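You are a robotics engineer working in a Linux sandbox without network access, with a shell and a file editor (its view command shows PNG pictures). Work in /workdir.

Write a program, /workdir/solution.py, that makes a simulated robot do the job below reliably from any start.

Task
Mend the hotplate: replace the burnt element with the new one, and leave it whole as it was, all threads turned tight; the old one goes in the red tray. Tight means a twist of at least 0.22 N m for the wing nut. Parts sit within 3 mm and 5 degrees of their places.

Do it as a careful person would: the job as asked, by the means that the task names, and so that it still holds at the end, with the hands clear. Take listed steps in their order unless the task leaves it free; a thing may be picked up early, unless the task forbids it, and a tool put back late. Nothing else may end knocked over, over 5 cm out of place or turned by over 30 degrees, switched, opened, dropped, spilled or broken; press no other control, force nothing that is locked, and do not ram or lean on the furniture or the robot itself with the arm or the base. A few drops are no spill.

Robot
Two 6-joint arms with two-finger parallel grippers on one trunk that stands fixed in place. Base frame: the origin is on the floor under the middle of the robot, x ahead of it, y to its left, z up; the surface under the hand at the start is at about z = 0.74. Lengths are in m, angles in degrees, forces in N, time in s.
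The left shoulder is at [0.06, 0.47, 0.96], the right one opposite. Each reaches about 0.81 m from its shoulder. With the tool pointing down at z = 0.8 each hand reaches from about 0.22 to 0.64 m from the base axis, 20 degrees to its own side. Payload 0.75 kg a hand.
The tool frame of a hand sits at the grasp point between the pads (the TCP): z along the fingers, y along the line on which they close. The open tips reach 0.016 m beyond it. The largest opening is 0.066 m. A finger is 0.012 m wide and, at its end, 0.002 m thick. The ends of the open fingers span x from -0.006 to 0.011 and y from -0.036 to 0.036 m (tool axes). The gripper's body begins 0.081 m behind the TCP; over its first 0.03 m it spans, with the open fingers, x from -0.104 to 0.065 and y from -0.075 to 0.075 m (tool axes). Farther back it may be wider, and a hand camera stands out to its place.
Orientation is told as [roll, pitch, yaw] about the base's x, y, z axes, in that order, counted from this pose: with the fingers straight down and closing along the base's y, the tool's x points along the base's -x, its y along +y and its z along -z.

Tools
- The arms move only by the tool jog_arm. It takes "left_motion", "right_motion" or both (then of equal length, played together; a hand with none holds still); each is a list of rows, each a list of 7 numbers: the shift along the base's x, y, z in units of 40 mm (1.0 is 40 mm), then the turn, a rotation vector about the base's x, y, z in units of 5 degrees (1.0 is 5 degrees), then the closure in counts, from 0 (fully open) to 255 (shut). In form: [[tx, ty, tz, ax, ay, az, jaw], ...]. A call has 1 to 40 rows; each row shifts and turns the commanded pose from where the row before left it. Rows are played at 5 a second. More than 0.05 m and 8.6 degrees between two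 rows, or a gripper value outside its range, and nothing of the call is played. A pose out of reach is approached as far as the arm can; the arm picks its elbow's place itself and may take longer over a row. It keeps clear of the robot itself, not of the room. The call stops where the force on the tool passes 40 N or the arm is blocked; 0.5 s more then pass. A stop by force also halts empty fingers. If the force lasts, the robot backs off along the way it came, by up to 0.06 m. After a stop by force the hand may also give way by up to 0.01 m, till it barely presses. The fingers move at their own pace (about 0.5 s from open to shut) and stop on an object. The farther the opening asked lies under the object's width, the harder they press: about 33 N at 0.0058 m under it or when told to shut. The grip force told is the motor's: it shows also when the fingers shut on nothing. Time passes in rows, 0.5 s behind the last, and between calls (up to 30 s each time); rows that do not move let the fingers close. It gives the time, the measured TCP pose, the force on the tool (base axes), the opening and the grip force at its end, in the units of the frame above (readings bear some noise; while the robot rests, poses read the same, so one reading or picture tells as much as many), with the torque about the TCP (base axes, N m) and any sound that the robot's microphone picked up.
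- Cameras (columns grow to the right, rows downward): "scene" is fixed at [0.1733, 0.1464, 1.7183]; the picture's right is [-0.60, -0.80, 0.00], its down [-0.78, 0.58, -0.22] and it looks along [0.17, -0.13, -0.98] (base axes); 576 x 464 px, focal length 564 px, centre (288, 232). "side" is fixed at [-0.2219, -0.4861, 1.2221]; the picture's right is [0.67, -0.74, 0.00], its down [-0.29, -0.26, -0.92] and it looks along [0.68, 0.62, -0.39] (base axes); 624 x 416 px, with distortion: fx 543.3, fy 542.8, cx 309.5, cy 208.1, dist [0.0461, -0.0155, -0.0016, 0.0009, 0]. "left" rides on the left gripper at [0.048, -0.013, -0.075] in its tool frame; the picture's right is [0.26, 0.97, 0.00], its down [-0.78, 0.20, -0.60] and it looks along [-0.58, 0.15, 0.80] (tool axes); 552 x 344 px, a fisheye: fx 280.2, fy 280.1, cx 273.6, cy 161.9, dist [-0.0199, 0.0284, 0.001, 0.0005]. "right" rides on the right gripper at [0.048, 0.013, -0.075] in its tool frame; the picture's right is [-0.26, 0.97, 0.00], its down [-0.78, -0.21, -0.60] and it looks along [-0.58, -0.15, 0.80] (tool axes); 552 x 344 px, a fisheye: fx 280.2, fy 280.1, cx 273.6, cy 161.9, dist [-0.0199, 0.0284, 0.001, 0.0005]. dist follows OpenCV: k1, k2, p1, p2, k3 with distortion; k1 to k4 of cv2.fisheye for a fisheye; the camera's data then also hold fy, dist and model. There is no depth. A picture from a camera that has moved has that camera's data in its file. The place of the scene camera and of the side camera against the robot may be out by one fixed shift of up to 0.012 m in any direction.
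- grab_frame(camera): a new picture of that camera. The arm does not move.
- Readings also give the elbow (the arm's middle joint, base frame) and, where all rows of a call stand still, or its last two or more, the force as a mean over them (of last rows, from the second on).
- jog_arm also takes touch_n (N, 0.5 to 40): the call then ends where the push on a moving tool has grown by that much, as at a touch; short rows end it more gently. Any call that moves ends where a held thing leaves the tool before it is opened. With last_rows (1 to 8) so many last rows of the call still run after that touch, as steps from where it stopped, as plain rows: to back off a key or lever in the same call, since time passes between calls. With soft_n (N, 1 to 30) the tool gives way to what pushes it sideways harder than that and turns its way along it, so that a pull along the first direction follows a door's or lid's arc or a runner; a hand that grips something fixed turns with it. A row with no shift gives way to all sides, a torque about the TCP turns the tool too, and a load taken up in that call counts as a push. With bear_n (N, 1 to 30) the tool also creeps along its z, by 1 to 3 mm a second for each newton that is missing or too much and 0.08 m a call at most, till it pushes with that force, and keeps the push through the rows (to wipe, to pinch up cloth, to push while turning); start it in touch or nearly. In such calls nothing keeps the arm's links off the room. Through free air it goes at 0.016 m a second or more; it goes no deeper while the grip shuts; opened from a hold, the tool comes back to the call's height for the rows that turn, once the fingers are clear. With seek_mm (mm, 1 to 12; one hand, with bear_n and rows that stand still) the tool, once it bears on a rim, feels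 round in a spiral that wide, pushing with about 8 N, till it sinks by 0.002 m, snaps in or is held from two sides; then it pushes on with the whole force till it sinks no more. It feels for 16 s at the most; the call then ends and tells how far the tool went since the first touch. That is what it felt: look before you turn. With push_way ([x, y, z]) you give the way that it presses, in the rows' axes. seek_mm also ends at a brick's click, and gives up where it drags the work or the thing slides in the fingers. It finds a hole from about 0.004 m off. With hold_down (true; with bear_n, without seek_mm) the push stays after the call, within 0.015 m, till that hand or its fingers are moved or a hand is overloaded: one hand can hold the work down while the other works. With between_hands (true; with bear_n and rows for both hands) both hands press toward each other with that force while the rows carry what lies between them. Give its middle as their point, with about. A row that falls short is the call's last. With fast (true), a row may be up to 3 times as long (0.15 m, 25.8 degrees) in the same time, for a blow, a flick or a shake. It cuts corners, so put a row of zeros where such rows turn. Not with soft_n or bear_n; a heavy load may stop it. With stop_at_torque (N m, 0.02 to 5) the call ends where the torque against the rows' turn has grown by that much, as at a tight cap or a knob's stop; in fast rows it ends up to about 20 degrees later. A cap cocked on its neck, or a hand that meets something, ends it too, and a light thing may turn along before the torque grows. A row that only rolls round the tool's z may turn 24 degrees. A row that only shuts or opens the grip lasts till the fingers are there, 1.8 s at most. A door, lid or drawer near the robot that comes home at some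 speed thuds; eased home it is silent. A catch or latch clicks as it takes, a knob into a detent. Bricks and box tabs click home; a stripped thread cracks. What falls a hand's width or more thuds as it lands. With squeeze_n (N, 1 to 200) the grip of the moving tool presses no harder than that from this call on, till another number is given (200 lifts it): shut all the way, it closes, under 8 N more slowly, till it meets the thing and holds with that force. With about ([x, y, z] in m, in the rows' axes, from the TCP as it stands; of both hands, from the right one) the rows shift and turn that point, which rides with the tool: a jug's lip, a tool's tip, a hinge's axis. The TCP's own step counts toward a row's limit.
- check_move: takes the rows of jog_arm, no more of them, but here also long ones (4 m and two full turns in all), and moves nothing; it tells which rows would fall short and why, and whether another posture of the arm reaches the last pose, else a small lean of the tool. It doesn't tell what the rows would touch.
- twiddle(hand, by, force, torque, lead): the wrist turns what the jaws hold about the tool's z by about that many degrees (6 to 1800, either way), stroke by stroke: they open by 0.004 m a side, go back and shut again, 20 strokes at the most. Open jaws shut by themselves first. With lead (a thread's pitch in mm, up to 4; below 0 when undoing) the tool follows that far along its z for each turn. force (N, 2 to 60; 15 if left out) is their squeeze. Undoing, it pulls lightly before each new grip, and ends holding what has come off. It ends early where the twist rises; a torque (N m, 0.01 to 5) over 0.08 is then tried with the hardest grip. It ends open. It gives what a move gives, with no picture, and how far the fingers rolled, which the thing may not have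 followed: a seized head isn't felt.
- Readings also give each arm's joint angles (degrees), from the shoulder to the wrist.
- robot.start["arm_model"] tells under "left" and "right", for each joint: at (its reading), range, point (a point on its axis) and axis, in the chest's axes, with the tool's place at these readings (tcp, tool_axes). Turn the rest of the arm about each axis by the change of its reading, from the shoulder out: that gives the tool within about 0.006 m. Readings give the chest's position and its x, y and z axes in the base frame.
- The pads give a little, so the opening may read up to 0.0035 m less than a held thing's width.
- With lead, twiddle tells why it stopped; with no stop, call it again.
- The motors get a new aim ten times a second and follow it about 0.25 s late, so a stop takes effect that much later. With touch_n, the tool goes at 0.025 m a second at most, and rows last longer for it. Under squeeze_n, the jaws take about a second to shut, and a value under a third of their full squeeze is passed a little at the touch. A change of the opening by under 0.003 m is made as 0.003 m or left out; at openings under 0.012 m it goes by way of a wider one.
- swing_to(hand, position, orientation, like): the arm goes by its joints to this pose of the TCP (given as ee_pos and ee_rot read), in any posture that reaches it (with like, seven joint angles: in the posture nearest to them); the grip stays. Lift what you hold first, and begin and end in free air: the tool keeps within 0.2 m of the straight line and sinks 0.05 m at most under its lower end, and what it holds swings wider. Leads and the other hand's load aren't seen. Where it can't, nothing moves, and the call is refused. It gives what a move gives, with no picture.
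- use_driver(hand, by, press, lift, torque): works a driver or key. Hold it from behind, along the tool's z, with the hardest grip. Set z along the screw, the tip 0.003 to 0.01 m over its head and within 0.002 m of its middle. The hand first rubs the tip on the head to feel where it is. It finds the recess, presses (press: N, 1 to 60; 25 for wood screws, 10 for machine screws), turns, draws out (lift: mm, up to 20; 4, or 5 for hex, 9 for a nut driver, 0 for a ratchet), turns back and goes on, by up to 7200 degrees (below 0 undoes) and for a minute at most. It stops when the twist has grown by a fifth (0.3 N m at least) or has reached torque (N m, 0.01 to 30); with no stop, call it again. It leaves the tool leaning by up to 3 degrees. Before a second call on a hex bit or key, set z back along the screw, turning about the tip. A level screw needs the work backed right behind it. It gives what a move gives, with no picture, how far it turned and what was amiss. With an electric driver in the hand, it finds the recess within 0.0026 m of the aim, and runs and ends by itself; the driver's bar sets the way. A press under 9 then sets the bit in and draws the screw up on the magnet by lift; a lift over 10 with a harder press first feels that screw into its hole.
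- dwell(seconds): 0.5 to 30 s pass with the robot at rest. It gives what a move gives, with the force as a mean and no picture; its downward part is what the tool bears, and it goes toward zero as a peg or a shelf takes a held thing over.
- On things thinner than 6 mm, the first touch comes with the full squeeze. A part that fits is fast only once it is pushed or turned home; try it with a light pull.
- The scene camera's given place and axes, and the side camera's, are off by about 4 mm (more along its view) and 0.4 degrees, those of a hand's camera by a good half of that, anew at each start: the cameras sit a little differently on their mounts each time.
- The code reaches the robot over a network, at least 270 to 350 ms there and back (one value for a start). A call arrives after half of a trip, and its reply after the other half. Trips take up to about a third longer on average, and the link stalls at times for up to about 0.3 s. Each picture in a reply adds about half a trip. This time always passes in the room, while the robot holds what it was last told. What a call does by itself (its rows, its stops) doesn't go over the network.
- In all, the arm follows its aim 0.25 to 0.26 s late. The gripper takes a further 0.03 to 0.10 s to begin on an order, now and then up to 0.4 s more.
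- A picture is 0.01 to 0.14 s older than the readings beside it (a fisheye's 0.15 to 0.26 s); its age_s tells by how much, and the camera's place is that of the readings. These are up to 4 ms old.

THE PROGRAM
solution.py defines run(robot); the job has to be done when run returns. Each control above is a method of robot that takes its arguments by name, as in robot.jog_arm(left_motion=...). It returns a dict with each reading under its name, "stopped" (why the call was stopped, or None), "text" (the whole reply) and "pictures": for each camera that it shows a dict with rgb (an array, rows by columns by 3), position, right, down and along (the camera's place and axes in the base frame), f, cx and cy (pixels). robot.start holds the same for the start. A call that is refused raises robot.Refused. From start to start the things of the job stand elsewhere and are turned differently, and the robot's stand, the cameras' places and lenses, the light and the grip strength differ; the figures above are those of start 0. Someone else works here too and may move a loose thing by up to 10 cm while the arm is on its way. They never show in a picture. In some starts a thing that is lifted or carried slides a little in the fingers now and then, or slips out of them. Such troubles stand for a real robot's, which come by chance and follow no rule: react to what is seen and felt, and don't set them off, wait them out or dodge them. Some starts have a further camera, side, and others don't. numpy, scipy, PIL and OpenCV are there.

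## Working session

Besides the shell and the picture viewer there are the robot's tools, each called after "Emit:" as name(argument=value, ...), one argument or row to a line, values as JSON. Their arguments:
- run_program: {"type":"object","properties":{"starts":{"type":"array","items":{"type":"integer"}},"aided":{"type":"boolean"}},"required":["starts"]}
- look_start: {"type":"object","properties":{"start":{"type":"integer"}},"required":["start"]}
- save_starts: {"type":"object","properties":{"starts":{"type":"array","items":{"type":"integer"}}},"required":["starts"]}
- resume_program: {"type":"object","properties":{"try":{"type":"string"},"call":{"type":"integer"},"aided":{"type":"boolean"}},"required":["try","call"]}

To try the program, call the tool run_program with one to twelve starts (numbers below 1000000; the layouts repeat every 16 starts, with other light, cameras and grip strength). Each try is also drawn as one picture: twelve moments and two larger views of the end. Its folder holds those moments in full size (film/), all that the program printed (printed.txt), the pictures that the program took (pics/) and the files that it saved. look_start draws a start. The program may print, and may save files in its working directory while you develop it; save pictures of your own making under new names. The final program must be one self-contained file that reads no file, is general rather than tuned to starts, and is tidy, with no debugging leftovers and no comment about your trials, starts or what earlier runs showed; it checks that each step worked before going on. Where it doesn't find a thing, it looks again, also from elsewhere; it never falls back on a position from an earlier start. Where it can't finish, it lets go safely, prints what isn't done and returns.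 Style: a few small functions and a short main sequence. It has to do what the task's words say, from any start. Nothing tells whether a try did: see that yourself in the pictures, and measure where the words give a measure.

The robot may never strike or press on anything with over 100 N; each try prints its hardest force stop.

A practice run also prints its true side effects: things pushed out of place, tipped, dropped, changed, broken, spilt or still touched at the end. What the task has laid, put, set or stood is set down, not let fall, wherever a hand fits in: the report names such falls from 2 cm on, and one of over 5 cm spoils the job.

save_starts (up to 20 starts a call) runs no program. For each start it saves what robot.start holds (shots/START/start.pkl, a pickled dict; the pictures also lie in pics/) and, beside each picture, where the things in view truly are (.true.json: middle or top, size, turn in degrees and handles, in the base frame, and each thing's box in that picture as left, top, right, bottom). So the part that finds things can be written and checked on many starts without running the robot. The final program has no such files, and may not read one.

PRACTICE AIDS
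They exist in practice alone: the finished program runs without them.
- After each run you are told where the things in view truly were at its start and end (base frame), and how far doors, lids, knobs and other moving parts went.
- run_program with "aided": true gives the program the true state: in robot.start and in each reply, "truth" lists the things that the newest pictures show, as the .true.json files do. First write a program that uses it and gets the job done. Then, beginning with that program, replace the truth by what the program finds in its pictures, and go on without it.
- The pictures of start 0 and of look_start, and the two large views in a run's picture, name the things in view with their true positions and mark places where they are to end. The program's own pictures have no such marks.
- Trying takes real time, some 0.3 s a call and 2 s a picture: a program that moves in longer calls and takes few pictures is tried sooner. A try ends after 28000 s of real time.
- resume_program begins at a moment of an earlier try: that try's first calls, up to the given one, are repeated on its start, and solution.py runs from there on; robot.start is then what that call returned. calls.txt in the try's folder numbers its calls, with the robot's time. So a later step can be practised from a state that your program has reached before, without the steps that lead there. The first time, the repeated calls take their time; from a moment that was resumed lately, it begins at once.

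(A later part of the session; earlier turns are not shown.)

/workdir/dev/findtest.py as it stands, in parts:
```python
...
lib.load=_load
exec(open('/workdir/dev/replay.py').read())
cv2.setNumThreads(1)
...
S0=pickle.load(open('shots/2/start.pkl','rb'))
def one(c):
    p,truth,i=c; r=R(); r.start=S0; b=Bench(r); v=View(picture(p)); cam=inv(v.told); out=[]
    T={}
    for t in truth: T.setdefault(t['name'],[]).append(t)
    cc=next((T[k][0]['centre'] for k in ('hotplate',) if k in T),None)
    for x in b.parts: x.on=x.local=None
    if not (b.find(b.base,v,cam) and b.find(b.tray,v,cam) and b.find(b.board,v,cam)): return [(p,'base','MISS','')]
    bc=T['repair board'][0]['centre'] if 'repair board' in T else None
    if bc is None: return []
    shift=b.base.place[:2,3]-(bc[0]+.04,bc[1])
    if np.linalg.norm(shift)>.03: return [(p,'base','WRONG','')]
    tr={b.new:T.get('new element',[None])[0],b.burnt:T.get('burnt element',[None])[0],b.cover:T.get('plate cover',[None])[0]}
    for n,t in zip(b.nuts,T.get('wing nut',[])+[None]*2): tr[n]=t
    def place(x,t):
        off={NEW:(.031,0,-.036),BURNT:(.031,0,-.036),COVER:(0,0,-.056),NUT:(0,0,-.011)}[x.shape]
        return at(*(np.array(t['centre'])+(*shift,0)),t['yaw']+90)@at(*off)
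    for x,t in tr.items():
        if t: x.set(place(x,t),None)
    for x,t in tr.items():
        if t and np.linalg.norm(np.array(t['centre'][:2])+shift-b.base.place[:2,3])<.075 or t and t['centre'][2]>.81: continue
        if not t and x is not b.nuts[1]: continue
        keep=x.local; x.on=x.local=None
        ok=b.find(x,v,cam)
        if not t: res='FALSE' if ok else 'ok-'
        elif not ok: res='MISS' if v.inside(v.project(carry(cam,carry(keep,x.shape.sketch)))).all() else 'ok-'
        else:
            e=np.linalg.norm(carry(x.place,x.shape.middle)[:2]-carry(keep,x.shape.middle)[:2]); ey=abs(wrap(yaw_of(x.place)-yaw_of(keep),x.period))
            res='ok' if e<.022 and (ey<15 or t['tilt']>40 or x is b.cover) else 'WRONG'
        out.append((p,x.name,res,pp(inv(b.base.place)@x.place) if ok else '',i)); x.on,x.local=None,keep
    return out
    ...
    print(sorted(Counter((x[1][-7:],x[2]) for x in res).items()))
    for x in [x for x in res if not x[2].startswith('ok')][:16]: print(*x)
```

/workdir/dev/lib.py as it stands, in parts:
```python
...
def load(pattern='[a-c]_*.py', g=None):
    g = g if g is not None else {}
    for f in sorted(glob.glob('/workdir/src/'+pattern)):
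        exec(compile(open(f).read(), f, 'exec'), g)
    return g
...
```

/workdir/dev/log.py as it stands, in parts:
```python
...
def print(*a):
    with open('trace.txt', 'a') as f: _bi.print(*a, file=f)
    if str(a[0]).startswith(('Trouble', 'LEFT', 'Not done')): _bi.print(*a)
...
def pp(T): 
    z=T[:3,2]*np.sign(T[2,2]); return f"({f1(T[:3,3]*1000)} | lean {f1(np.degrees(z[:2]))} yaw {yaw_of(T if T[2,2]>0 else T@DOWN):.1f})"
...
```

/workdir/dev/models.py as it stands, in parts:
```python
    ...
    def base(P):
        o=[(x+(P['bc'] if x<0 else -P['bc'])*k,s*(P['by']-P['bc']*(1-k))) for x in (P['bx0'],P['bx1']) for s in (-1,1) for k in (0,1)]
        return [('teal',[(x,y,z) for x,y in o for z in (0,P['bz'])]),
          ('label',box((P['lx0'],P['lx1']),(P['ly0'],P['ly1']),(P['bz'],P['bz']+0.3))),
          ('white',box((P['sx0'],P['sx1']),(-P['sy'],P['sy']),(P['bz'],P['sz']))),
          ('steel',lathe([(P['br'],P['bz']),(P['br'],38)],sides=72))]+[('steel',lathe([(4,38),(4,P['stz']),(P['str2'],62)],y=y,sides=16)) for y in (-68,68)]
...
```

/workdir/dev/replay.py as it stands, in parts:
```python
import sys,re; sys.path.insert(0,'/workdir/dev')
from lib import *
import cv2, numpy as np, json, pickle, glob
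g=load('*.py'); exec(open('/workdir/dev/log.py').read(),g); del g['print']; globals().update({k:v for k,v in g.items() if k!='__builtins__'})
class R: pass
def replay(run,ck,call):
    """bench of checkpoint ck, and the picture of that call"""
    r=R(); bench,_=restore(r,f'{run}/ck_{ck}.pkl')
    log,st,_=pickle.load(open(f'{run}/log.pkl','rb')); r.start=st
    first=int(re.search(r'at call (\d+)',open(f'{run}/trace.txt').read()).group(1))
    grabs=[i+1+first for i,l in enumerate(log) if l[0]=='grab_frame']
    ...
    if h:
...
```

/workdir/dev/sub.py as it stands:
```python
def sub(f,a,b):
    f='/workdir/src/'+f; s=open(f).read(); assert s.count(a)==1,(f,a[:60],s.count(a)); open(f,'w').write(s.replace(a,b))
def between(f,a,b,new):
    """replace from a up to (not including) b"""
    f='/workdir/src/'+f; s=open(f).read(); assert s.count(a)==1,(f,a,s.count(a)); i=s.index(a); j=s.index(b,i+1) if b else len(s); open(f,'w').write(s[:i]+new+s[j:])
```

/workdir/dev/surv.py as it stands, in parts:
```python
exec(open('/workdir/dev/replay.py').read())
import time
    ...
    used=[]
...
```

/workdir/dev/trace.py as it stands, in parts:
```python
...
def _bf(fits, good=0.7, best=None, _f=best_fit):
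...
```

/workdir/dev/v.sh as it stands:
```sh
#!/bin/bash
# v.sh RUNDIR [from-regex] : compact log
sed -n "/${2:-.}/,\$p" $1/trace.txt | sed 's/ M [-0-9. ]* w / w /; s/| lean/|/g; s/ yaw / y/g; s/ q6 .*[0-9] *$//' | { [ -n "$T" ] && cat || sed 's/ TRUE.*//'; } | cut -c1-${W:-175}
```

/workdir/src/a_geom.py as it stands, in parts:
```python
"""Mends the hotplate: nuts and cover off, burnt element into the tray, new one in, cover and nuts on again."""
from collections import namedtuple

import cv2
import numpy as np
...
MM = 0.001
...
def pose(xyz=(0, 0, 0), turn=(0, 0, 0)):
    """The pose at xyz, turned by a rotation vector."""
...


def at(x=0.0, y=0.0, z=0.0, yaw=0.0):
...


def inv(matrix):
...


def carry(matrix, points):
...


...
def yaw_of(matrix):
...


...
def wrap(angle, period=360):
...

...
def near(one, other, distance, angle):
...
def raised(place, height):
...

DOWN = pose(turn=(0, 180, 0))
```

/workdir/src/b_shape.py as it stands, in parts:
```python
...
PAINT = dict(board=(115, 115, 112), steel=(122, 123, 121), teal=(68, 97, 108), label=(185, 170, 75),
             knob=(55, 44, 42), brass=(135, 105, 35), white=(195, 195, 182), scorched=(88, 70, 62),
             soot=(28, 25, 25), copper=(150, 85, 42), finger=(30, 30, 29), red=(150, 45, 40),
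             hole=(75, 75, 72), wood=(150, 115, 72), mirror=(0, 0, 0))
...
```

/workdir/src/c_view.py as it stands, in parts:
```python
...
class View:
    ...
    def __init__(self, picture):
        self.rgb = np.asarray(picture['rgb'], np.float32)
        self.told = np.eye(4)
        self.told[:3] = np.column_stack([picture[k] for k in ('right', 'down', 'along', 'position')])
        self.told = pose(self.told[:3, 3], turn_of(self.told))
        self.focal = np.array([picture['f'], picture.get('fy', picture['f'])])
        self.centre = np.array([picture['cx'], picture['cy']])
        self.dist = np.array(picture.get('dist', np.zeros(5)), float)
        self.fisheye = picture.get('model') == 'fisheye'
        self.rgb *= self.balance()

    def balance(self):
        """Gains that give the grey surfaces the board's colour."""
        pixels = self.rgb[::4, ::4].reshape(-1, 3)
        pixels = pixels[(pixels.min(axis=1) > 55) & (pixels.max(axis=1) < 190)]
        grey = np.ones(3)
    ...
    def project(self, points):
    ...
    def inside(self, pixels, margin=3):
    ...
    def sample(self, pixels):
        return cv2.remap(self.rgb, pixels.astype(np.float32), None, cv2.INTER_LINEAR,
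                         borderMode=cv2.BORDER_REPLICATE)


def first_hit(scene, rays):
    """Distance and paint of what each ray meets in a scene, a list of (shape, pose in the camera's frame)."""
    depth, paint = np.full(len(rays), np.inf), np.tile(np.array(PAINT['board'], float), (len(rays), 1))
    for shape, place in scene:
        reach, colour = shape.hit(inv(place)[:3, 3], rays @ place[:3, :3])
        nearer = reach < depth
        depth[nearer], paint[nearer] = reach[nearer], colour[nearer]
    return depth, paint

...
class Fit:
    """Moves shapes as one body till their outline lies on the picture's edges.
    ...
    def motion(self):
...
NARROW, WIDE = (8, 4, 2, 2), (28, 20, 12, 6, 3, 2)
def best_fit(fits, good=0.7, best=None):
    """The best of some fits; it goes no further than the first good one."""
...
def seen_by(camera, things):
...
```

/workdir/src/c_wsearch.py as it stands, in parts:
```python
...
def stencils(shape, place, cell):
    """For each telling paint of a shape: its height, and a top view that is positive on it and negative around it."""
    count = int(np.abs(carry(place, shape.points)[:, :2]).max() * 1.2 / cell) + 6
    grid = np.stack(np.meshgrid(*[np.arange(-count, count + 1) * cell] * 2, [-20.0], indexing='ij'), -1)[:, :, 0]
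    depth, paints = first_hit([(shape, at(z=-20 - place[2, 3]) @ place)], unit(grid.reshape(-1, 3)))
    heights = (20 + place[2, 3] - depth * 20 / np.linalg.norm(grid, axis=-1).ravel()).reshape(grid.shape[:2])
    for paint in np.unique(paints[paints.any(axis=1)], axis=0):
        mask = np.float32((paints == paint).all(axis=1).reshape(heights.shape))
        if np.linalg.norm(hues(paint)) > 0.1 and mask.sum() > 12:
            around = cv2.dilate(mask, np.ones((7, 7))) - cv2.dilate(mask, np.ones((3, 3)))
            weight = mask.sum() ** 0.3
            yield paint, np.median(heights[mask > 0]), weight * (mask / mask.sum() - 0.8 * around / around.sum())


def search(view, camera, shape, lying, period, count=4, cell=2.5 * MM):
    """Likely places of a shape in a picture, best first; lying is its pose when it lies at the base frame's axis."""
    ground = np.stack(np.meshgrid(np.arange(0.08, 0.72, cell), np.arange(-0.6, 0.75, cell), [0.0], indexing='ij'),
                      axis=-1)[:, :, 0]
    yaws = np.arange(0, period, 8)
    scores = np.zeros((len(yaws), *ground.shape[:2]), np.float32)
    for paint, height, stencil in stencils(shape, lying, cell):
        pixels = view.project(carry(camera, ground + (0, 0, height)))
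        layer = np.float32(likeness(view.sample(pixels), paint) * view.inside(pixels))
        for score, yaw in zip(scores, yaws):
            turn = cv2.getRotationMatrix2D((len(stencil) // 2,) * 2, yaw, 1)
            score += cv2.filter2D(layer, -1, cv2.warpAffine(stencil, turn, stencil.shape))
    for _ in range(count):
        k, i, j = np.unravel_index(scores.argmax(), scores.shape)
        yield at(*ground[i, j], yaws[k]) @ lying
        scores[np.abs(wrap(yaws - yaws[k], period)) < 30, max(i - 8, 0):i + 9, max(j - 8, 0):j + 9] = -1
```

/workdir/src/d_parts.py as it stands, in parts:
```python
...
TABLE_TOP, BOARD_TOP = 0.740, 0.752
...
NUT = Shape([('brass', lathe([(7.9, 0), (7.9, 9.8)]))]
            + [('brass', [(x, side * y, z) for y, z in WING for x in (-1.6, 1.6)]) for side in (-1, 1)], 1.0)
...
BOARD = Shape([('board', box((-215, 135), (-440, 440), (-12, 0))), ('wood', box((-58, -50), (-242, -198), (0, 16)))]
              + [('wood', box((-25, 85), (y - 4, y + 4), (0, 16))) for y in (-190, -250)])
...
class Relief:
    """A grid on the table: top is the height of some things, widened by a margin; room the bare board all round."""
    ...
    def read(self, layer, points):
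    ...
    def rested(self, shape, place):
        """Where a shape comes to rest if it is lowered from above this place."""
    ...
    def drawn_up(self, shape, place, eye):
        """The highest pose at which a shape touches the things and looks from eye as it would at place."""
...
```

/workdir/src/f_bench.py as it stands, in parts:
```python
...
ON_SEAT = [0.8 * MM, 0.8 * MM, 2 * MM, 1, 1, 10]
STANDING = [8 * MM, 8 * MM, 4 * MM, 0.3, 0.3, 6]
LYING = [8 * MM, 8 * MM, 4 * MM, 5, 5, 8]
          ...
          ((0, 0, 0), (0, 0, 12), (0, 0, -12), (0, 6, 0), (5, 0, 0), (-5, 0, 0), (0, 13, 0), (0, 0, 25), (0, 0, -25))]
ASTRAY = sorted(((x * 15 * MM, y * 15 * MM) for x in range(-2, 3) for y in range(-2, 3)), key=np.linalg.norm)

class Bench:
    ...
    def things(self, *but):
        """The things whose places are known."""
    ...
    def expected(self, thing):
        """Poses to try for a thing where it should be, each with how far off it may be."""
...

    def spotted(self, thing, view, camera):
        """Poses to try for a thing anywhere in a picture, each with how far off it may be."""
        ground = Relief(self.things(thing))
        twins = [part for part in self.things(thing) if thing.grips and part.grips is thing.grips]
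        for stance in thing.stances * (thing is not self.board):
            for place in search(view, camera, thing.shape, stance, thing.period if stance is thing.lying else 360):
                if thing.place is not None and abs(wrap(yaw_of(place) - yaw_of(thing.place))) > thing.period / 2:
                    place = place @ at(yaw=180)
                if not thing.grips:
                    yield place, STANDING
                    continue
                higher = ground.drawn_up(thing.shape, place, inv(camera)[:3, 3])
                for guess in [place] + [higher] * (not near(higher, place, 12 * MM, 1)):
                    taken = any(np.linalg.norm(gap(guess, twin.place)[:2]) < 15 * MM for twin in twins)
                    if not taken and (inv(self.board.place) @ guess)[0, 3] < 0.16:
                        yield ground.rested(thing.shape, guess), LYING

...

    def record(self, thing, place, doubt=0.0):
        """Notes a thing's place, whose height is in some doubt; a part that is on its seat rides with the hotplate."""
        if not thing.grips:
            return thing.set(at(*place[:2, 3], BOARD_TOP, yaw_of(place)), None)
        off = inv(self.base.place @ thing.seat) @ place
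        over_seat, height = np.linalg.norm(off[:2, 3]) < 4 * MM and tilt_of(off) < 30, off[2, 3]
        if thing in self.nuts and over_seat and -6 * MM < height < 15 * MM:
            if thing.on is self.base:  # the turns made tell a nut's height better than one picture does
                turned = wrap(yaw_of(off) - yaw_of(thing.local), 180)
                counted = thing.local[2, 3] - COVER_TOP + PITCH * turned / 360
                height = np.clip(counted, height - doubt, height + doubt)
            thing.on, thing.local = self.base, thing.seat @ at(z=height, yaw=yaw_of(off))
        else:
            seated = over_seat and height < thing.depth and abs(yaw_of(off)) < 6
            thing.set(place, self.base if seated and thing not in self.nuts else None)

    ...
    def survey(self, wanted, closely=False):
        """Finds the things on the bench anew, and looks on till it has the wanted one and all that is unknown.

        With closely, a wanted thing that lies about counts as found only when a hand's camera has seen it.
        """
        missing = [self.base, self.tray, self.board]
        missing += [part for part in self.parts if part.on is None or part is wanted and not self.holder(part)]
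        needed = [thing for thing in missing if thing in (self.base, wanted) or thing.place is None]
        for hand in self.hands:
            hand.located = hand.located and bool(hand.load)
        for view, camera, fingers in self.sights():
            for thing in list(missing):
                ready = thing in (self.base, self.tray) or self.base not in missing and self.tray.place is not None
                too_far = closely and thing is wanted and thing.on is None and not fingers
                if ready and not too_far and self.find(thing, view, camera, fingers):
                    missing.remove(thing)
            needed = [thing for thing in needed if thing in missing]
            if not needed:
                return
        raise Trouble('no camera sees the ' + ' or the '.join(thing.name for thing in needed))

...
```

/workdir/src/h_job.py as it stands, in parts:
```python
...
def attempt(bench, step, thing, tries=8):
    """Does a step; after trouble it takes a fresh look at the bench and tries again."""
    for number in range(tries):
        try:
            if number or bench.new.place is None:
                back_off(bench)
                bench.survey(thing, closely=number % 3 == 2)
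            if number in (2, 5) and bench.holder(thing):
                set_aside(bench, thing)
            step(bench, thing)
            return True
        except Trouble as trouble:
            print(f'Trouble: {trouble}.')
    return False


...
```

```bash
cd /workdir && cat > /tmp/e2.py <<'EOF'
import sys; sys.path.insert(0,'/workdir/dev')
from sub import *
sub('c_view.py',"""        self.rgb *= self.balance()

    def balance(self):
        \"\"\"Gains that give the grey surfaces the board's colour.\"\"\"
        pixels = self.rgb[::4, ::4].reshape(-1, 3)
""","""        gains = self.balance()
        self.rgb = np.minimum(self.rgb * gains, 255 * gains.min())

    def balance(self):
        \"\"\"Gains that give grey surfaces the board's colour: those of the bench, if the picture shows most of it.\"\"\"
        bench = self.project(carry(inv(self.told), level_grid((0.3, -0.2), (0.5, 0.45), 5 * MM) + (0, 0, BOARD_TOP)))
        shown = self.inside(bench)
        pixels = self.sample(bench)[shown] if shown.mean() > 0.8 else self.rgb[::4, ::4].reshape(-1, 3)
""")
sub('c_view.py',"""                         borderMode=cv2.BORDER_REPLICATE)
""","""                         borderMode=cv2.BORDER_REPLICATE)

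    def without(self, pieces):
        \"\"\"The same view with some convex pieces, given by their corners, painted over.\"\"\"
        view, mask = copy(self), np.zeros(self.rgb.shape[:2], np.uint8)
        for corners in pieces:
            if corners[:, 2].min() > 0.02:
                cv2.fillConvexPoly(mask, cv2.convexHull(np.int32(self.project(corners).round())), 1)
        view.rgb = np.where(cv2.dilate(mask, np.ones((7, 7)))[..., None], np.float32(PAINT['board']), self.rgb)
        return view
""")
sub('a_geom.py',"from collections import namedtuple\n","from collections import namedtuple\nfrom copy import copy\n")
sub('a_geom.py',"""DOWN = pose(turn""","""def level_grid(low, high, cell):
    \"\"\"Points at height 0 between two corners.\"\"\"
    xs, ys = (np.arange(a, b + cell / 2, cell) for a, b in zip(low, high))
    return np.stack(np.meshgrid(xs, ys, [0.0], indexing='ij'), axis=-1)[:, :, 0]


DOWN = pose(turn""")
sub('c_wsearch.py',"""    count = int(np.abs(carry(place, shape.points)[:, :2]).max() * 1.2 / cell) + 6
    grid = np.stack(np.meshgrid(*[np.arange(-count, count + 1) * cell] * 2, [-20.0], indexing='ij'), -1)[:, :, 0]
""","""    half = np.full(2, int(np.abs(carry(place, shape.points)[:, :2]).max() * 1.2 / cell) + 6) * cell
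    grid = level_grid(-half, half, cell) - (0, 0, 20)
""")
sub('c_wsearch.py',"""def search(view, camera, shape, lying, period, count=4, cell=2.5 * MM):
    \"\"\"Likely places of a shape in a picture, best first; lying is its pose when it lies at the base frame's axis.\"\"\"
    ground = np.stack(np.meshgrid(np.arange(0.08, 0.72, cell), np.arange(-0.6, 0.75, cell), [0.0], indexing='ij'),
                      axis=-1)[:, :, 0]
    yaws = np.arange(0, period, 8)
""","""def search(view, camera, shape, lying, period, area, count=4, cell=2.5 * MM):
    \"\"\"Likely places of a shape within an area, best first; lying is its pose when it lies at the base frame's axis.\"\"\"
    ground, yaws = level_grid(*area, cell), np.arange(0, period, 8)
""")
between('f_bench.py',"    def spotted(self, thing, view, camera):","    def record(self","""    def look_alikes(self, part):
        \"\"\"The pieces of other things that could be taken for a part.\"\"\"
        for other in self.things(part):
            for corners, paint in zip(other.shape.pieces, other.shape.paint):
                if other.shape is part.shape or part.shape is NUT and tuple(paint) == PAINT['label']:
                    yield carry(other.place, corners)

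    def spotted(self, thing, view, camera):
        \"\"\"Poses to try for a thing anywhere in a picture, each with how far off it may be.\"\"\"
        if not thing.grips:
            for place in search(view, camera, thing.shape, thing.lying, thing.period, WITHIN_REACH):
                yield place, STANDING
            return
        ground, board = Relief(self.things(thing)), carry(self.board.place, BOARD.pieces[0])[:, :2]
        area = board.min(axis=0) - 0.04, board.max(axis=0) + 0.03
        if thing in self.nuts and thing.on is not self.base:
            yield from ((self.base.place @ thing.seat @ at(z=4 * MM, yaw=yaw), ON_SEAT) for yaw in range(0, 180, 30))
        for stance in thing.stances:
            for place in search(view, camera, thing.shape, stance, thing.period if stance is thing.lying else 360, area):
                higher = ground.drawn_up(thing.shape, place, inv(camera)[:3, 3])
                for guess in [place] + [higher] * (not near(higher, place, 12 * MM, 1)):
                    yield ground.rested(thing.shape, guess), LYING

    def find(self, thing, view, camera, blockers=(), sure=0.52):
        \"\"\"Looks for a thing that no hand holds; returns whether it was found. Elsewhere, it has to fit surely.\"\"\"
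        def fits(guesses, picture):
            return (Fit(picture, [(thing.shape, camera @ place)], others, camera @ place, spread, reaches)
                    for place, spread in guesses for reaches in (NARROW, WIDE))

        others = [*blockers, *seen_by(camera, [other for other in self.things(thing) if other.on is not thing])]
        found = best_fit(fits(self.expected(thing), view))
        if thing is not self.board and (not found or found.share < (0.58 if thing.on is self.base else 0.7)):
            rest = view.without(carry(camera, corners) for corners in self.look_alikes(thing))
            elsewhere = best_fit(fits(self.spotted(thing, rest, camera), rest), 0.9)
            if elsewhere.merit > max(sure, found.merit + 0.08 if found else 0):
                found = elsewhere
        if not found or found.merit < 0.42 and thing is not self.board:
            return False
        seen = found.motion @ found.pivot
        self.record(thing, inv(camera) @ seen, MM + 0.01 * np.linalg.norm(seen[:3, 3]))
        return True

""")
sub('f_bench.py',"ASTRAY = sorted","WITHIN_REACH = (0.08, -0.6), (0.72, 0.75)\nASTRAY = sorted")
sub('f_bench.py',"""                if ready and not too_far and self.find(thing, view, camera, fingers):
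""","""                if ready and not too_far and self.find(thing, view, camera, fingers, 0.52 if thing in needed else 0.68):
""")
sub('h_job.py',"bench.survey(thing, closely=number % 3 == 2)","bench.survey(thing if number else None, closely=number % 3 == 2)")
EOF
python3 /tmp/e2.py; grep -n "period / 2" src_old3/f_bench.py; python3 dev/surv.py
```

```text
71:                if thing.place is not None and abs(wrap(yaw_of(place) - yaw_of(thing.place))) > thing.period / 2:
0 ['scene', 'side'] base -2.3 8.1 0.1 new 3.5 5.9 yaw -1 tilt 0/0  5.7s
1 ['scene', 'side'] base -4.9 10.0 0.1 new -0.9 -7.0 yaw 0 tilt 1/0  5.8s
2 ['scene', 'side'] base 12.1 3.3 0.4 new 9.0 -13.7 yaw 1 tilt 1/0  6.8s
3 ['scene'] base -3.2 -5.2 0.0 new -1.4 -5.7 yaw -0 tilt 1/0  4.6s
4 ['scene'] base 8.1 0.6 0.2 new 5.6 -1.5 yaw 1 tilt 1/0  4.5s
5 ['scene', 'side'] base 7.6 2.1 0.1 new 10.3 8.5 yaw 0 tilt 5/5  4.9s
6 ['scene', 'side'] base 2.4 -1.0 -0.3 no camera sees the tray or the board or the new element or the left wing nut 2.8s
7 ['scene', 'side'] base -5.5 12.2 -0.2 new -1.1 1.2 yaw -0 tilt 15/15  6.1s
8 ['scene'] base -6.7 2.3 0.0 new -4.8 3.1 yaw -0 tilt 15/15  3.0s
9 ['scene', 'side'] base 4.5 5.8 0.0 new 9.6 -9.4 yaw 1 tilt 0/0  7.6s
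10 ['scene', 'side'] base 0.7 7.8 -0.2 new 10.2 8.4 yaw -2 tilt 13/13  7.5s
11 ['scene'] base 11.4 2.8 0.1 new 12.9 3.7 yaw -0 tilt 1/0  4.5s
12 ['scene', 'side'] base -3.8 -8.0 -0.1 new -3.7 3.9 yaw 0 tilt 3/3  6.8s
13 ['scene'] base 3.2 12.5 -0.7 new 3.3 14.5 yaw -0 tilt 1/0  4.0s
14 ['scene'] base -6.2 5.7 0.2 new -5.4 7.4 yaw 1 tilt 7/0  3.7s
15 ['scene', 'side'] base -17.1 7.0 0.2 new -8.7 -3.8 yaw -0 tilt 1/2  6.9s
```

```bash
cd /workdir && cat > /tmp/e3.py <<'EOF'
import sys; sys.path.insert(0,'/workdir/dev')
from sub import *
between('f_bench.py',"    def spotted(self, thing, view, camera):","    def find(self, thing","""    def spotted(self, thing, view, camera):
        \"\"\"Poses to try for a thing anywhere in a picture, each with how far off it may be.\"\"\"
        if not thing.grips:
            for place in search(view, camera, thing.shape, thing.lying, thing.period, WITHIN_REACH):
                yield place, STANDING
            return
        ground, board = Relief(self.things(thing)), carry(self.board.place, BOARD.pieces[0])[:, :2]
        area = board.min(axis=0) - 0.04, board.max(axis=0) + 0.03
        if thing in self.nuts and thing.on is not self.base:
            yield from ((self.base.place @ thing.seat @ at(z=4 * MM, yaw=yaw), ON_SEAT) for yaw in range(0, 180, 30))
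        for stance in thing.stances:
            period = thing.period if stance is thing.lying else 360
            for place in search(view, camera, thing.shape, stance, period, area):
                if thing.place is not None and abs(wrap(yaw_of(place) - yaw_of(thing.place))) > thing.period / 2:
                    place = place @ at(yaw=180)
                higher = ground.drawn_up(thing.shape, place, inv(camera)[:3, 3])
                for guess in [place] + [higher] * (not near(higher, place, 12 * MM, 1)):
                    yield ground.rested(thing.shape, guess), LYING

""")
EOF
python3 /tmp/e3.py; python3 - <<'EOF'
import re
s=open('/workdir/dev/findtest.py').read()
s=s.replace("    bc=T['repair board'][0]['centre'] if 'repair board' in T else None\n    if bc is None: return []\n","    bc=T['repair board'][0]['centre'] if 'repair board' in T else np.array(T['hotplate'][0]['centre'])-(.02,0,0)\n")
s=s.replace("        ok=b.find(x,v,cam)\n","        del MER[:]; ok=b.find(x,v,cam); m=max(MER,default=0)\n        if t:\n            v2=copy(v); v2.rgb=v.without([carry(cam@keep,np.vstack(x.shape.pieces)*1.25-x.shape.middle*.25)]).rgb; got=x.on,x.local; x.on=x.local=None; del MER[:]; ok2=b.find(x,v2,cam); out.append((p,x.name,'ok-hidden' if not ok2 else 'GHOST',pp(inv(b.base.place)@x.place) if ok2 else '',i,round(max(MER,default=0),2))); x.on,x.local=got\n")
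s=s.replace("if ok else '',i)); x.on","if ok else '',i,round(m,2))); x.on")
s=s.replace("def one(c):","MER=[]\ndef _bf(*a,_f=best_fit):\n    r=_f(*a); MER.append(r.merit if r else 0); return r\ng['best_fit']=_bf\ndef one(c):")
s=s.replace("    for x in [x for x in res if not","    for k in sorted({(x[1][-7:],x[2]) for x in res}): print(k,np.percentile([x[-1] for x in res if (x[1][-7:],x[2])==k and len(x)>4] or [0],[0,10,50,90,100]).round(2))\n    for x in [x for x in res if not")
open('/workdir/dev/findtest.py','w').write(s)
EOF
time python3 dev/findtest.py
```

```text
72 picturesmultiprocessing.pool.RemoteTraceback: 
"""
Traceback (most recent call last):
  File "/workdir/dev/findtest.py", line 40, in one
    bc=T['repair board'][0]['centre'] if 'repair board' in T else np.array(T['hotplate'][0]['centre'])-(.02,0,0)
                                                                           ~^^^^^^^^^^^^
KeyError: 'hotplate'
"""

The above exception was the direct cause of the following exception:

Traceback (most recent call last):
  File "/workdir/dev/findtest.py", line 66, in <module>
    with Pool(os.cpu_count()) as P: res=[x for o in P.map(one,C,1) for x in o]
                                                    ~~~~~^^^^^^^^^
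KeyError: 'hotplate'

real	4m25.895s
user	8m38.781s
sys	0m4.720s
```

```bash
cd /workdir && python3 - <<'EOF'
s=open('/workdir/dev/findtest.py').read()
s=s.replace("np.array(T['hotplate'][0]['centre'])-(.02,0,0)","next(t['centre'] for t in json.load(open(f\"shots/{int(re.search(r'start(\\d+)',p).group(1))%16}/pics/000_scene.true.json\"))['things'] if t['name']=='repair board')")
open('/workdir/dev/findtest.py','w').write(s)
EOF
time python3 dev/findtest.py
```

```text
72 pictures
[(('cover', 'ok'), 20), (('cover', 'ok-'), 1), (('cover', 'ok-hidden'), 21), (('element', 'ok'), 79), (('element', 'ok-hidden'), 79), (('ing nut', 'GHOST'), 41), (('ing nut', 'MISS'), 6), (('ing nut', 'ok'), 51), (('ing nut', 'ok-'), 1), (('ing nut', 'ok-hidden'), 16)]
('cover', 'ok') [0.72 0.85 0.92 0.92 0.92]
('cover', 'ok-') [0.31 0.31 0.31 0.31 0.31]
('cover', 'ok-hidden') [0.19 0.26 0.33 0.43 0.47]
('element', 'ok') [0.58 0.77 0.87 0.9  0.93]
('element', 'ok-hidden') [0.06 0.08 0.19 0.37 0.46]
('ing nut', 'GHOST') [0.52 0.53 0.56 0.61 0.64]
('ing nut', 'MISS') [0.19 0.22 0.32 0.4  0.47]
('ing nut', 'ok') [0.6  0.69 0.78 0.81 0.82]
('ing nut', 'ok-') [0.23 0.23 0.23 0.23 0.23]
('ing nut', 'ok-hidden') [0.19 0.2  0.46 0.51 0.51]
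runs/018_start11/pics/661_scene.png left wing nut GHOST (20.2 -192.2 13.9 | lean -2.2 -5.1 yaw 77.0) 603 0.57
runs/018_start11/pics/661_scene.png right wing nut GHOST (20.2 -192.2 13.9 | lean -2.2 -5.1 yaw 77.0) 603 0.57
runs/018_start12/pics/506_scene.png left wing nut GHOST (-13.7 -184.0 23.7 | lean 14.7 -19.0 yaw 67.3) 451 0.56
runs/018_start12/pics/506_scene.png right wing nut GHOST (-13.7 -184.0 23.7 | lean 14.7 -19.0 yaw 67.3) 451 0.56
runs/018_start2/pics/471_scene.png left wing nut GHOST (-56.8 -220.4 15.4 | lean -11.1 0.2 yaw 0.5) 419 0.58
runs/018_start2/pics/471_scene.png right wing nut GHOST (-56.8 -220.4 15.4 | lean -11.1 0.2 yaw 0.5) 419 0.58
runs/018_start2/pics/471_scene.png right wing nut MISS  419 0.47
runs/018_start2/pics/765_scene.png right wing nut GHOST (-106.1 457.3 -10.2 | lean 0.8 0.6 yaw 128.6) 704 0.52
runs/018_start6/pics/568_scene.png left wing nut GHOST (44.7 -251.4 16.1 | lean 0.3 3.3 yaw 102.6) 511 0.57
runs/018_start6/pics/568_scene.png right wing nut GHOST (44.7 -251.4 16.1 | lean 0.3 3.3 yaw 102.6) 511 0.57
runs/020_start16/pics/389_scene.png left wing nut GHOST (3.2 -189.8 15.8 | lean -2.1 -5.6 yaw 89.9) 340 0.53
runs/020_start16/pics/389_scene.png right wing nut GHOST (3.2 -189.8 15.8 | lean -2.1 -5.6 yaw 89.9) 340 0.53
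runs/020_start18/pics/364_scene.png left wing nut GHOST (40.7 -187.9 26.8 | lean -32.6 44.2 yaw 5.0) 316 0.64
runs/020_start18/pics/364_scene.png right wing nut GHOST (40.7 -187.9 26.8 | lean -32.6 44.2 yaw 5.0) 316 0.64
runs/020_start20/pics/370_scene.png left wing nut GHOST (30.4 -176.1 24.1 | lean 8.7 -16.9 yaw 97.4) 321 0.6
runs/020_start20/pics/370_scene.png right wing nut GHOST (30.4 -176.1 24.1 | lean 8.7 -16.9 yaw 97.4) 321 0.6
real	4m58.958s
user	9m43.987s
sys	0m5.020s
```

```bash
cd /workdir && cat > /tmp/e4.py <<'EOF'
import sys; sys.path.insert(0,'/workdir/dev')
from sub import *
sub('f_bench.py',"part.shape is NUT and tuple(paint) == PAINT['label']:","part.shape is NUT and tuple(paint) in (PAINT['label'], PAINT['wood']):")
sub('f_bench.py',"sure=0.52","sure=0.55")
sub('f_bench.py',"0.52 if thing in needed","0.55 if thing in needed")
EOF
python3 /tmp/e4.py; sed -i 's/^        if not t and x is not b.nuts\[1\]: continue/        if not t and x is not b.nuts[1] or os.environ.get("ONLY","") not in x.name: continue/' dev/findtest.py; time ONLY=nut python3 dev/findtest.py
```

```text
72 pictures
[(('ing nut', 'GHOST'), 2), (('ing nut', 'MISS'), 6), (('ing nut', 'ok'), 51), (('ing nut', 'ok-'), 1), (('ing nut', 'ok-hidden'), 55)]
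('ing nut', 'GHOST') [0.56 0.56 0.56 0.56 0.56]
('ing nut', 'MISS') [0.19 0.22 0.32 0.4  0.47]
('ing nut', 'ok') [0.6  0.69 0.78 0.81 0.82]
('ing nut', 'ok-') [0.23 0.23 0.23 0.23 0.23]
('ing nut', 'ok-hidden') [0.19 0.24 0.33 0.53 0.53]
runs/018_start2/pics/471_scene.png right wing nut MISS  419 0.47
runs/020_start23/pics/401_scene.png left wing nut GHOST (169.7 -105.7 -2.9 | lean 18.7 54.2 yaw -19.9) 351 0.56
runs/020_start23/pics/401_scene.png right wing nut GHOST (169.7 -105.7 -2.9 | lean 18.7 54.2 yaw -19.9) 351 0.56
runs/021_start18/pics/605_scene.png right wing nut MISS  548 0.32
runs/021_start18/pics/830_scene.png right wing nut MISS  768 0.34
runs/021_start18/pics/1091_scene.png right wing nut MISS  1025 0.31
runs/021_start18/pics/1195_scene.png right wing nut MISS  1128 0.26
runs/021_start27/pics/424_scene.png left wing nut MISS  374 0.19
real	2m41.679s
user	5m16.069s
sys	0m1.262s
```

```bash
cd /workdir && cat > /tmp/m1.py <<'EOF'
import cv2,numpy as np
ps=['runs/018_start2/pics/471_scene.png','runs/021_start18/pics/605_scene.png','runs/021_start27/pics/424_scene.png','runs/020_start23/pics/401_scene.png']
ims=[cv2.imread(p) for p in ps]; ims=[cv2.resize(i,(576,464)) for i in ims]
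cv2.imwrite('tmp/m1.png',np.vstack([np.hstack(ims[:2]),np.hstack(ims[2:])]))
EOF
python3 /tmp/m1.py
```

```text
(no output)
```

View /workdir/tmp/m1.png

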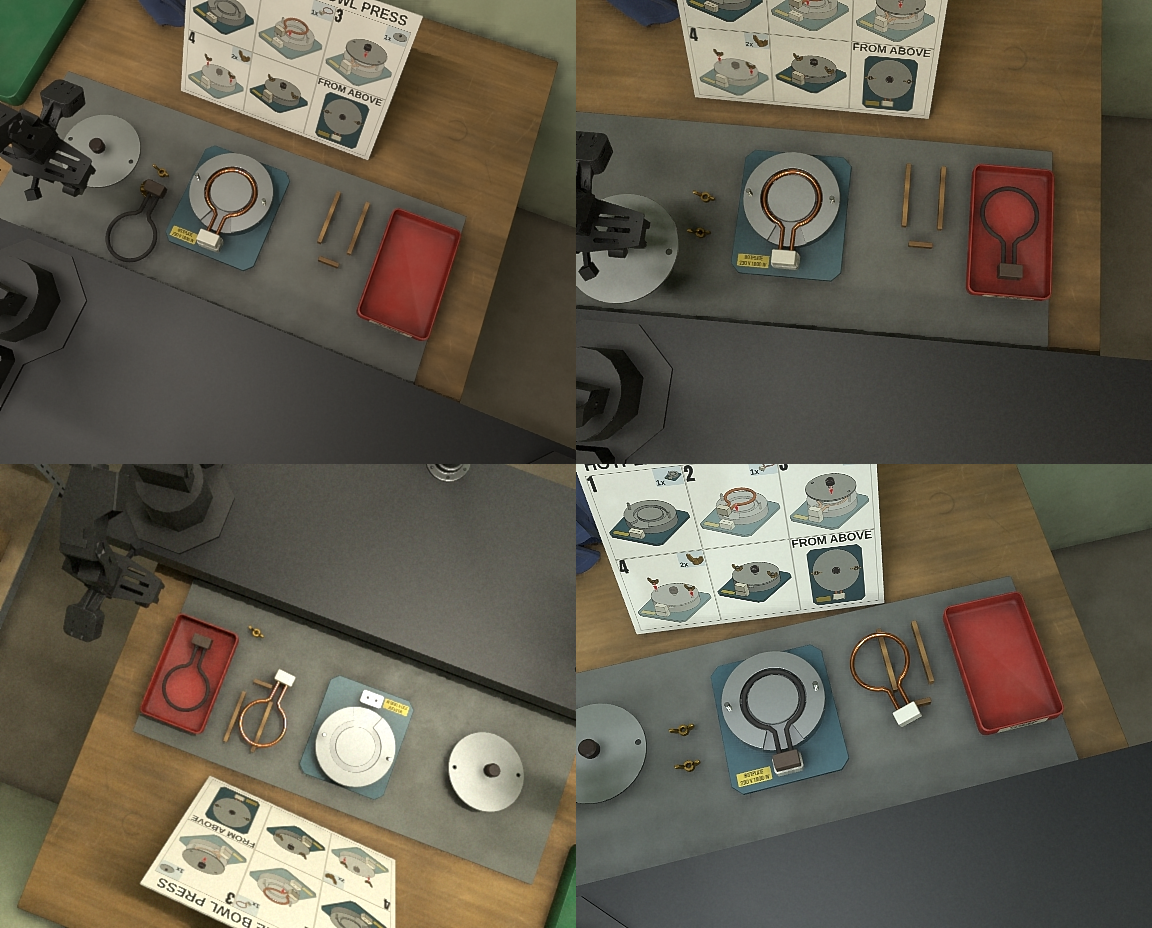

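```bash
cd /workdir && cat > /tmp/d1.py <<'EOF'
exec(open('/workdir/dev/replay.py').read())
b,h,v,r=replay('runs/021_start27',4,374)
print([(t['name'],t.get('centre')) for t in r['truth']])
cam=inv(v.told)
for t in b.things(): print(t.name,pp(inv(b.base.place)@t.place),getattr(t.on,'name',None))
for t in (b.base,b.tray,b.board): print(t.name,b.find(t,v,cam),pp(t.place))
F=[]
def _bf(*a,_f=best_fit):
    r=_f(*a); print('    fit',r and (round(r.share,2),r.count,pp(inv(b.base.place)@inv(cam)@r.motion@r.pivot))); return r
g['best_fit']=_bf
for t in [b.new]+b.nuts:
    t.on=None; t.local=raised(b.base.place,.1)@at(y=.3)
    print(t.name,b.find(t,v,cam),pp(inv(b.base.place)@t.place))
print(v.rgb[632-464,255], v.rgb[676-464,284])
EOF
python3 /tmp/d1.py
```

```text
[('new element', [0.382, -0.157, 0.772]), ('plate cover', [0.339, 0.3, 0.784]), ('wing nut', [0.379, 0.279, 0.763]), ('wing nut', [0.24, -0.241, 0.763]), ('burnt element', [0.37, -0.336, 0.768]), ('hot tray', None), ('red tray', [0.37, -0.337, 0.767]), ('green tray', [0.58, 0.692, 0.76])]
board (-0.4 -0.6 0.0 | lean 0.0 0.0 yaw 0.6) None
hotplate (0.0 0.0 0.0 | lean 0.0 0.0 yaw 0.0) None
tray (-16.4 -364.9 0.0 | lean 0.0 0.0 yaw 0.2) None
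burnt element (12.4 -364.2 -22.1 | lean 4.9 0.3 yaw 0.3) None
new element (29.9 -220.3 -8.8 | lean 1.6 2.2 yaw 1.0) None
cover (-43.4 266.2 -24.7 | lean -7.1 4.4 yaw 14.2) None
left wing nut (-12.9 249.2 -0.3 | lean -0.0 0.0 yaw 1.5) None
right wing nut (-146.6 -270.0 -0.2 | lean 0.2 -0.7 yaw 165.0) None
hotplate True (377.7 22.0 752.0 | lean 0.0 0.0 yaw 0.4)
tray True (361.1 -343.4 752.0 | lean 0.0 0.0 yaw 0.2)
board True (378.0 21.4 752.0 | lean 0.0 0.0 yaw 0.2)
    fit (np.float64(0.13), 812, '(-25.2 294.9 7.8 | lean 27.8 14.0 yaw -5.2)')
    fit (np.float64(0.66), 707, '(19.6 -189.0 -13.0 | lean 2.4 0.1 yaw -4.9)')
new element True (19.6 -189.0 -13.0 | lean 2.4 0.1 yaw -4.9)
    fit (np.float64(0.24), 140, '(20.2 324.1 31.8 | lean 1.6 0.2 yaw 5.1)')
    fit (np.float64(0.26), 108, '(-66.7 456.9 -10.7 | lean 2.6 3.0 yaw -45.6)')
left wing nut False (0.0 300.0 100.0 | lean 0.0 0.0 yaw -0.0)
    fit (np.float64(0.17), 119, '(13.5 301.7 100.1 | lean 1.2 0.7 yaw 4.7)')
    fit (np.float64(0.84), 147, '(-151.5 -270.2 -0.0 | lean -3.6 -2.0 yaw -14.1)')
right wing nut True (-151.5 -270.2 -0.0 | lean -3.6 -2.0 yaw -14.1)
[63.95 46.    8.22] [226.5 226.5 226.5]
```

```bash
cd /workdir && W=250 T=1 dev/v.sh runs/021_start27 "== take_off cover" | sed -n '1,42p' | cut -c1-200; W=200 dev/v.sh runs/021_start27 "== take_off left" | grep -E "plan|find left wing nut True.* on None" | head -8
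```

```text
== take_off cover  real 588s cpu 20s
  plan cover left w27 cost 3.9 from (-0.0 0.0 69.0 | -0.0 -0.0 y0.0) to (-53.0 268.9 31.0 | -0.0 -0.0 y15.6) last True 0.3s
[553.8 #284] right go miss 3.6 0.3 5.8 -0.2 -1.1 -0.2 (-110.9 -473.0 184.2 | 1.1 -0.2 y0.2) F 0.3 0.4 -6.8 w 54.9
[558.1 #285] left go miss 2.9 0.0 2.3 -0.3 -0.1 0.4 (-27.4 48.6 183.6 | 0.1 -0.3 y-54.2) F -5.8 7.0 -1.3 w 65.9
     #286 loc left hotplate 0.89/523/n1 d -0.2 -0.1 -0.5 -0.1 -0.1 -0.3
     #286 find cover True 0.95/287/n1 d -0.0 0.1 0.1 0.1 0.0 0.3 at (-0.0 0.1 0.1 | 0.0 -0.1 y0.3) on hotplate TRUE [([0.39, 0.031, 0.808], -90.0, 0)]
  plan cover left w27 cost 3.9 from (0.0 -0.1 69.1 | 0.0 -0.1 y0.3) to (-53.0 268.9 31.0 | -0.0 -0.0 y15.6) last True 0.2s
[564.0 #288] left go miss 0.9 -0.7 -0.1 -0.0 -0.0 0.1 (-0.8 0.5 109.2 | 0.1 -0.2 y0.2) F -9.0 12.5 0.1 w 44.9
     #289 loc left hotplate 0.82/292/n1 d 1.1 0.8 0.3 0.3 -0.0 0.1
     #289 find cover True 0.84/211/n1 d -0.1 -0.0 -0.1 -0.1 -0.0 -0.5 at (-0.1 0.0 0.0 | 0.0 -0.1 y-0.2) on hotplate TRUE [([0.39, 0.031, 0.808], -90.0, 0)]
[566.9 #290] left go miss 0.2 -0.7 0.1 0.0 0.1 -0.1 (-0.3 0.7 75.9 | -0.1 -0.0 y-0.2) F 0.5 -2.0 3.3 w 44.9
     #291 loc left hotplate 0.76/263/n1 d 0.3 0.2 0.1 -0.1 -0.0 -0.0
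     #291 find cover True 0.76/202/n1 d 0.1 -0.0 -0.0 -0.0 -0.1 0.1 at (0.0 -0.0 0.0 | -0.1 -0.0 y-0.1) on hotplate TRUE [([0.39, 0.031, 0.808], -90.0, 0)]
[573.6 #295] settled 4 miss 0.7 0.3 0.2 -0.4 -0.6 0.2 (-0.8 -0.4 68.8 | 0.5 -0.4 y-0.3) F 5.7 -8.2 -1.6 w 44.9
[575.6 #296] gripped (-0.7 -0.3 69.0 | 0.5 -0.4 y-0.3) F -3.0 3.0 0.7 w 27.3
[594.9 #309] forced 13 left -0.7 (-1.5 0.3 93.6 | 1.0 -0.7 y-0.2) F 3.0 -4.9 -6.7 w 27.3
[596.5 #310] left go miss -0.0 0.8 1.7 -0.4 -0.5 0.0 (-1.5 -0.5 107.0 | 1.5 -1.1 y-0.2) F -2.4 2.9 -7.5 w 27.3
     #311 held cover slide 0.1 0.87/217/n1 off -0.0 -0.0 -0.1 0.1 -0.1 -0.0 at (-1.6 0.7 38.5 | 0.8 -0.6 y0.0) TRUE [([0.389, 0.031, 0.846], -90.0, 1)]
[600.6 #312] left go miss 0.0 0.7 3.0 -0.4 -0.6 0.1 (-53.5 267.8 116.5 | 1.3 -0.6 y15.3) F 7.5 -6.0 -5.9 w 27.3
[603.3 #313] left go miss -0.4 -0.5 -0.5 0.1 -0.0 0.2 (-53.1 269.0 55.3 | 0.8 -0.2 y15.2) F 0.9 -1.4 1.7 w 27.3
     #314 held cover slide 0.3 0.86/217/n1 off -0.1 -0.0 -0.2 0.1 0.0 -0.0 at (-52.9 269.3 -13.4 | 0.1 0.1 y15.4) TRUE [([0.337, 0.3, 0.795], -74.0, 0)]
[605.6 #315] left go miss -1.6 -0.1 -6.8 0.3 0.2 0.3 (-52.1 268.6 44.6 | 0.4 0.1 y15.1) F -4.1 1.8 20.2 w 27.4
     #316 held cover slide 5.7 0.82/216/n1 off 0.2 0.0 -0.3 1.4 -11.3 1.3 at (-39.7 270.2 -22.8 | -11.5 -1.2 y14.1) TRUE [([0.339, 0.3, 0.785], -76.0, 12)]
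[616.4 #323] settled 7 miss -1.6 0.6 -2.5 0.7 0.4 0.6 (-50.1 268.3 37.9 | 11.4 2.2 y16.2) F 9.7 -0.4 11.1 w 27.2
[616.4 #323] forced 0 left 12.5 (-50.1 268.3 37.9 | 11.4 2.2 y16.2) F 9.7 -0.4 11.1 w 27.2
[623.2 #326] left go miss 6.1 -0.4 9.0 -0.5 -1.5 0.6 (-56.6 268.6 64.1 | 12.9 1.5 y15.9) F 3.2 -1.7 -5.4 w 45.2
     #327 find cover True 0.81/202/n2 d 9.6 -2.7 13.3 -4.3 -7.2 -1.7 at (-43.4 266.2 -24.7 | -7.1 4.4 y14.2) on None TRUE [([0.339, 0.3, 0.784], -76.0, 11)]
== checkpoint 3 at call 327
== take_out burnt element  real 660s cpu 22s
  plan burnt element right w37 cost 0.6 from (-102.5 0.0 50.0 | -0.0 -0.0 y0.0) to (-86.2 -365.2 36.1 | 4.8 0.0 y0.2) last True 0.1s
  plan burnt element right w37 cost 0.6 from (-102.5 0.0 50.0 | -0.0 -0.0 y0.0) to (-86.2 -365.2 36.1 | 4.8 0.0 y0.2) last True 0.1s
[629.0 #329] left go miss 4.4 3.2 5.1 -0.1 -1.7 0.7 (-111.8 426.5 184.9 | 1.7 -0.1 y-0.7) F 8.8 -1.7 -2.0 w 45.2
[633.2 #330] right go miss -0.7 1.4 3.0 0.3 -0.3 0.4 (-62.7 -58.1 172.4 | 0.3 0.3 y59.9) F -8.1 -14.6 -3.3 w 65.9
     #331 loc right hotplate 0.72/293/n1 d -0.6 0.7 -1.3 -0.0 0.4 -0.4
     #331 find burnt element True 0.65/115/n2 d 0.6 -0.2 -1.8 -0.1 0.3 -0.3 at (0.6 -0.2 -1.8 | 0.3 0.1 y-0.3) on hotplate TRUE [([0.359, 0.03, 0.788], -90.0, 0)]
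  plan burnt element right w37 cost 0.6 from (-101.7 0.5 48.7 | 0.3 0.1 y-0.3) to (-86.2 -365.2 36.1 | 4.8 0.0 y0.2) last True 0.1s
[639.4 #333] right go miss -0.8 1.5 1.6 -0.1 -0.1 0.0 (-100.7 -0.9 87.1 | 0.4 0.1 y-0.4) F -6.7 -15.7 0.6 w 54.9
     #334 loc right hotplate 0.88/285/n1 d 1.1 0.3 1.0 0.1 -0.0 0.0
     #334 find burnt element True 0.67/104/n2 d 0.1 0.0 -0.7 -0.4 0.1 0.5 at (0.7 -0.2 -2.5 | 0.3 0.5 y0.2) on hotplate TRUE [([0.359, 0.03, 0.788], -90.0, 0)]
[642.4 #335] right go miss -0.6 0.7 0.5 -0.3 0.2 0.1 (-100.9 -0.5 54.6 | 0.1 0.2 y0.1) F 2.2 3.1 4.1 w 54.9
     #336 loc right hotplate 0.88/285/n1 d -0.2 0.2 0.3 -0.0 0.1 -0.1
     #336 find burnt element True 0.47/603/n16 d -5.9 0.6 6.9 0.6 2.8 0.4 at (-5.2 0.5 4.4 | 3.1 -0.1 y0.6) on None TRUE [([0.359, 0.03, 0.788], -90.0, 0)]
  plan left wing nut left w37 cost 1.6 from (-0.0 68.0 72.7 | -0.0 0.0 y-48.9) to (-12.8 249.3 22.0 | -0.0 -0.0 y0.6) last True 0.9s
     #144 find left wing nut True 0.85/134/n1 d -0.1 -0.1 -0.3 -0.0 -0.0 1.0 at (-12.9 249.2 -0.3 | -0.0 0.0 y1.5) on None
  plan right wing nut right w37 cost 5.6 from (0.0 -68.0 72.7 | -0.0 -0.0 y52.6) to (-147.7 -272.1 22.0 | -0.0 0.0 y-14.4) last True 0.9s
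  plan cover left w27 cost 3.9 from (-0.0 0.0 69.0 | -0.0 -0.0 y0.0) to (-53.0 268.9 31.0 | -0.0 -0.0 y15.6) last True 0.3s
  plan cover left w27 cost 3.9 from (0.0 -0.1 69.1 | 0.0 -0.1 y0.3) to (-53.0 268.9 31.0 | -0.0 -0.0 y15.6) last True 0.2s
  plan burnt element right w37 cost 0.6 from (-102.5 0.0 50.0 | -0.0 -0.0 y0.0) to (-86.2 -365.2 36.1 | 4.8 0.0 y0.2) last True 0.1s
  plan burnt element right w37 cost 0.6 from (-102.5 0.0 50.0 | -0.0 -0.0 y0.0) to (-86.2 -365.2 36.1 | 4.8 0.0 y0.2) last True 0.1s
  plan burnt element right w37 cost 0.6 from (-101.7 0.5 48.7 | 0.3 0.1 y-0.3) to (-86.2 -365.2 36.1 | 4.8 0.0 y0.2) last True 0.1s
```

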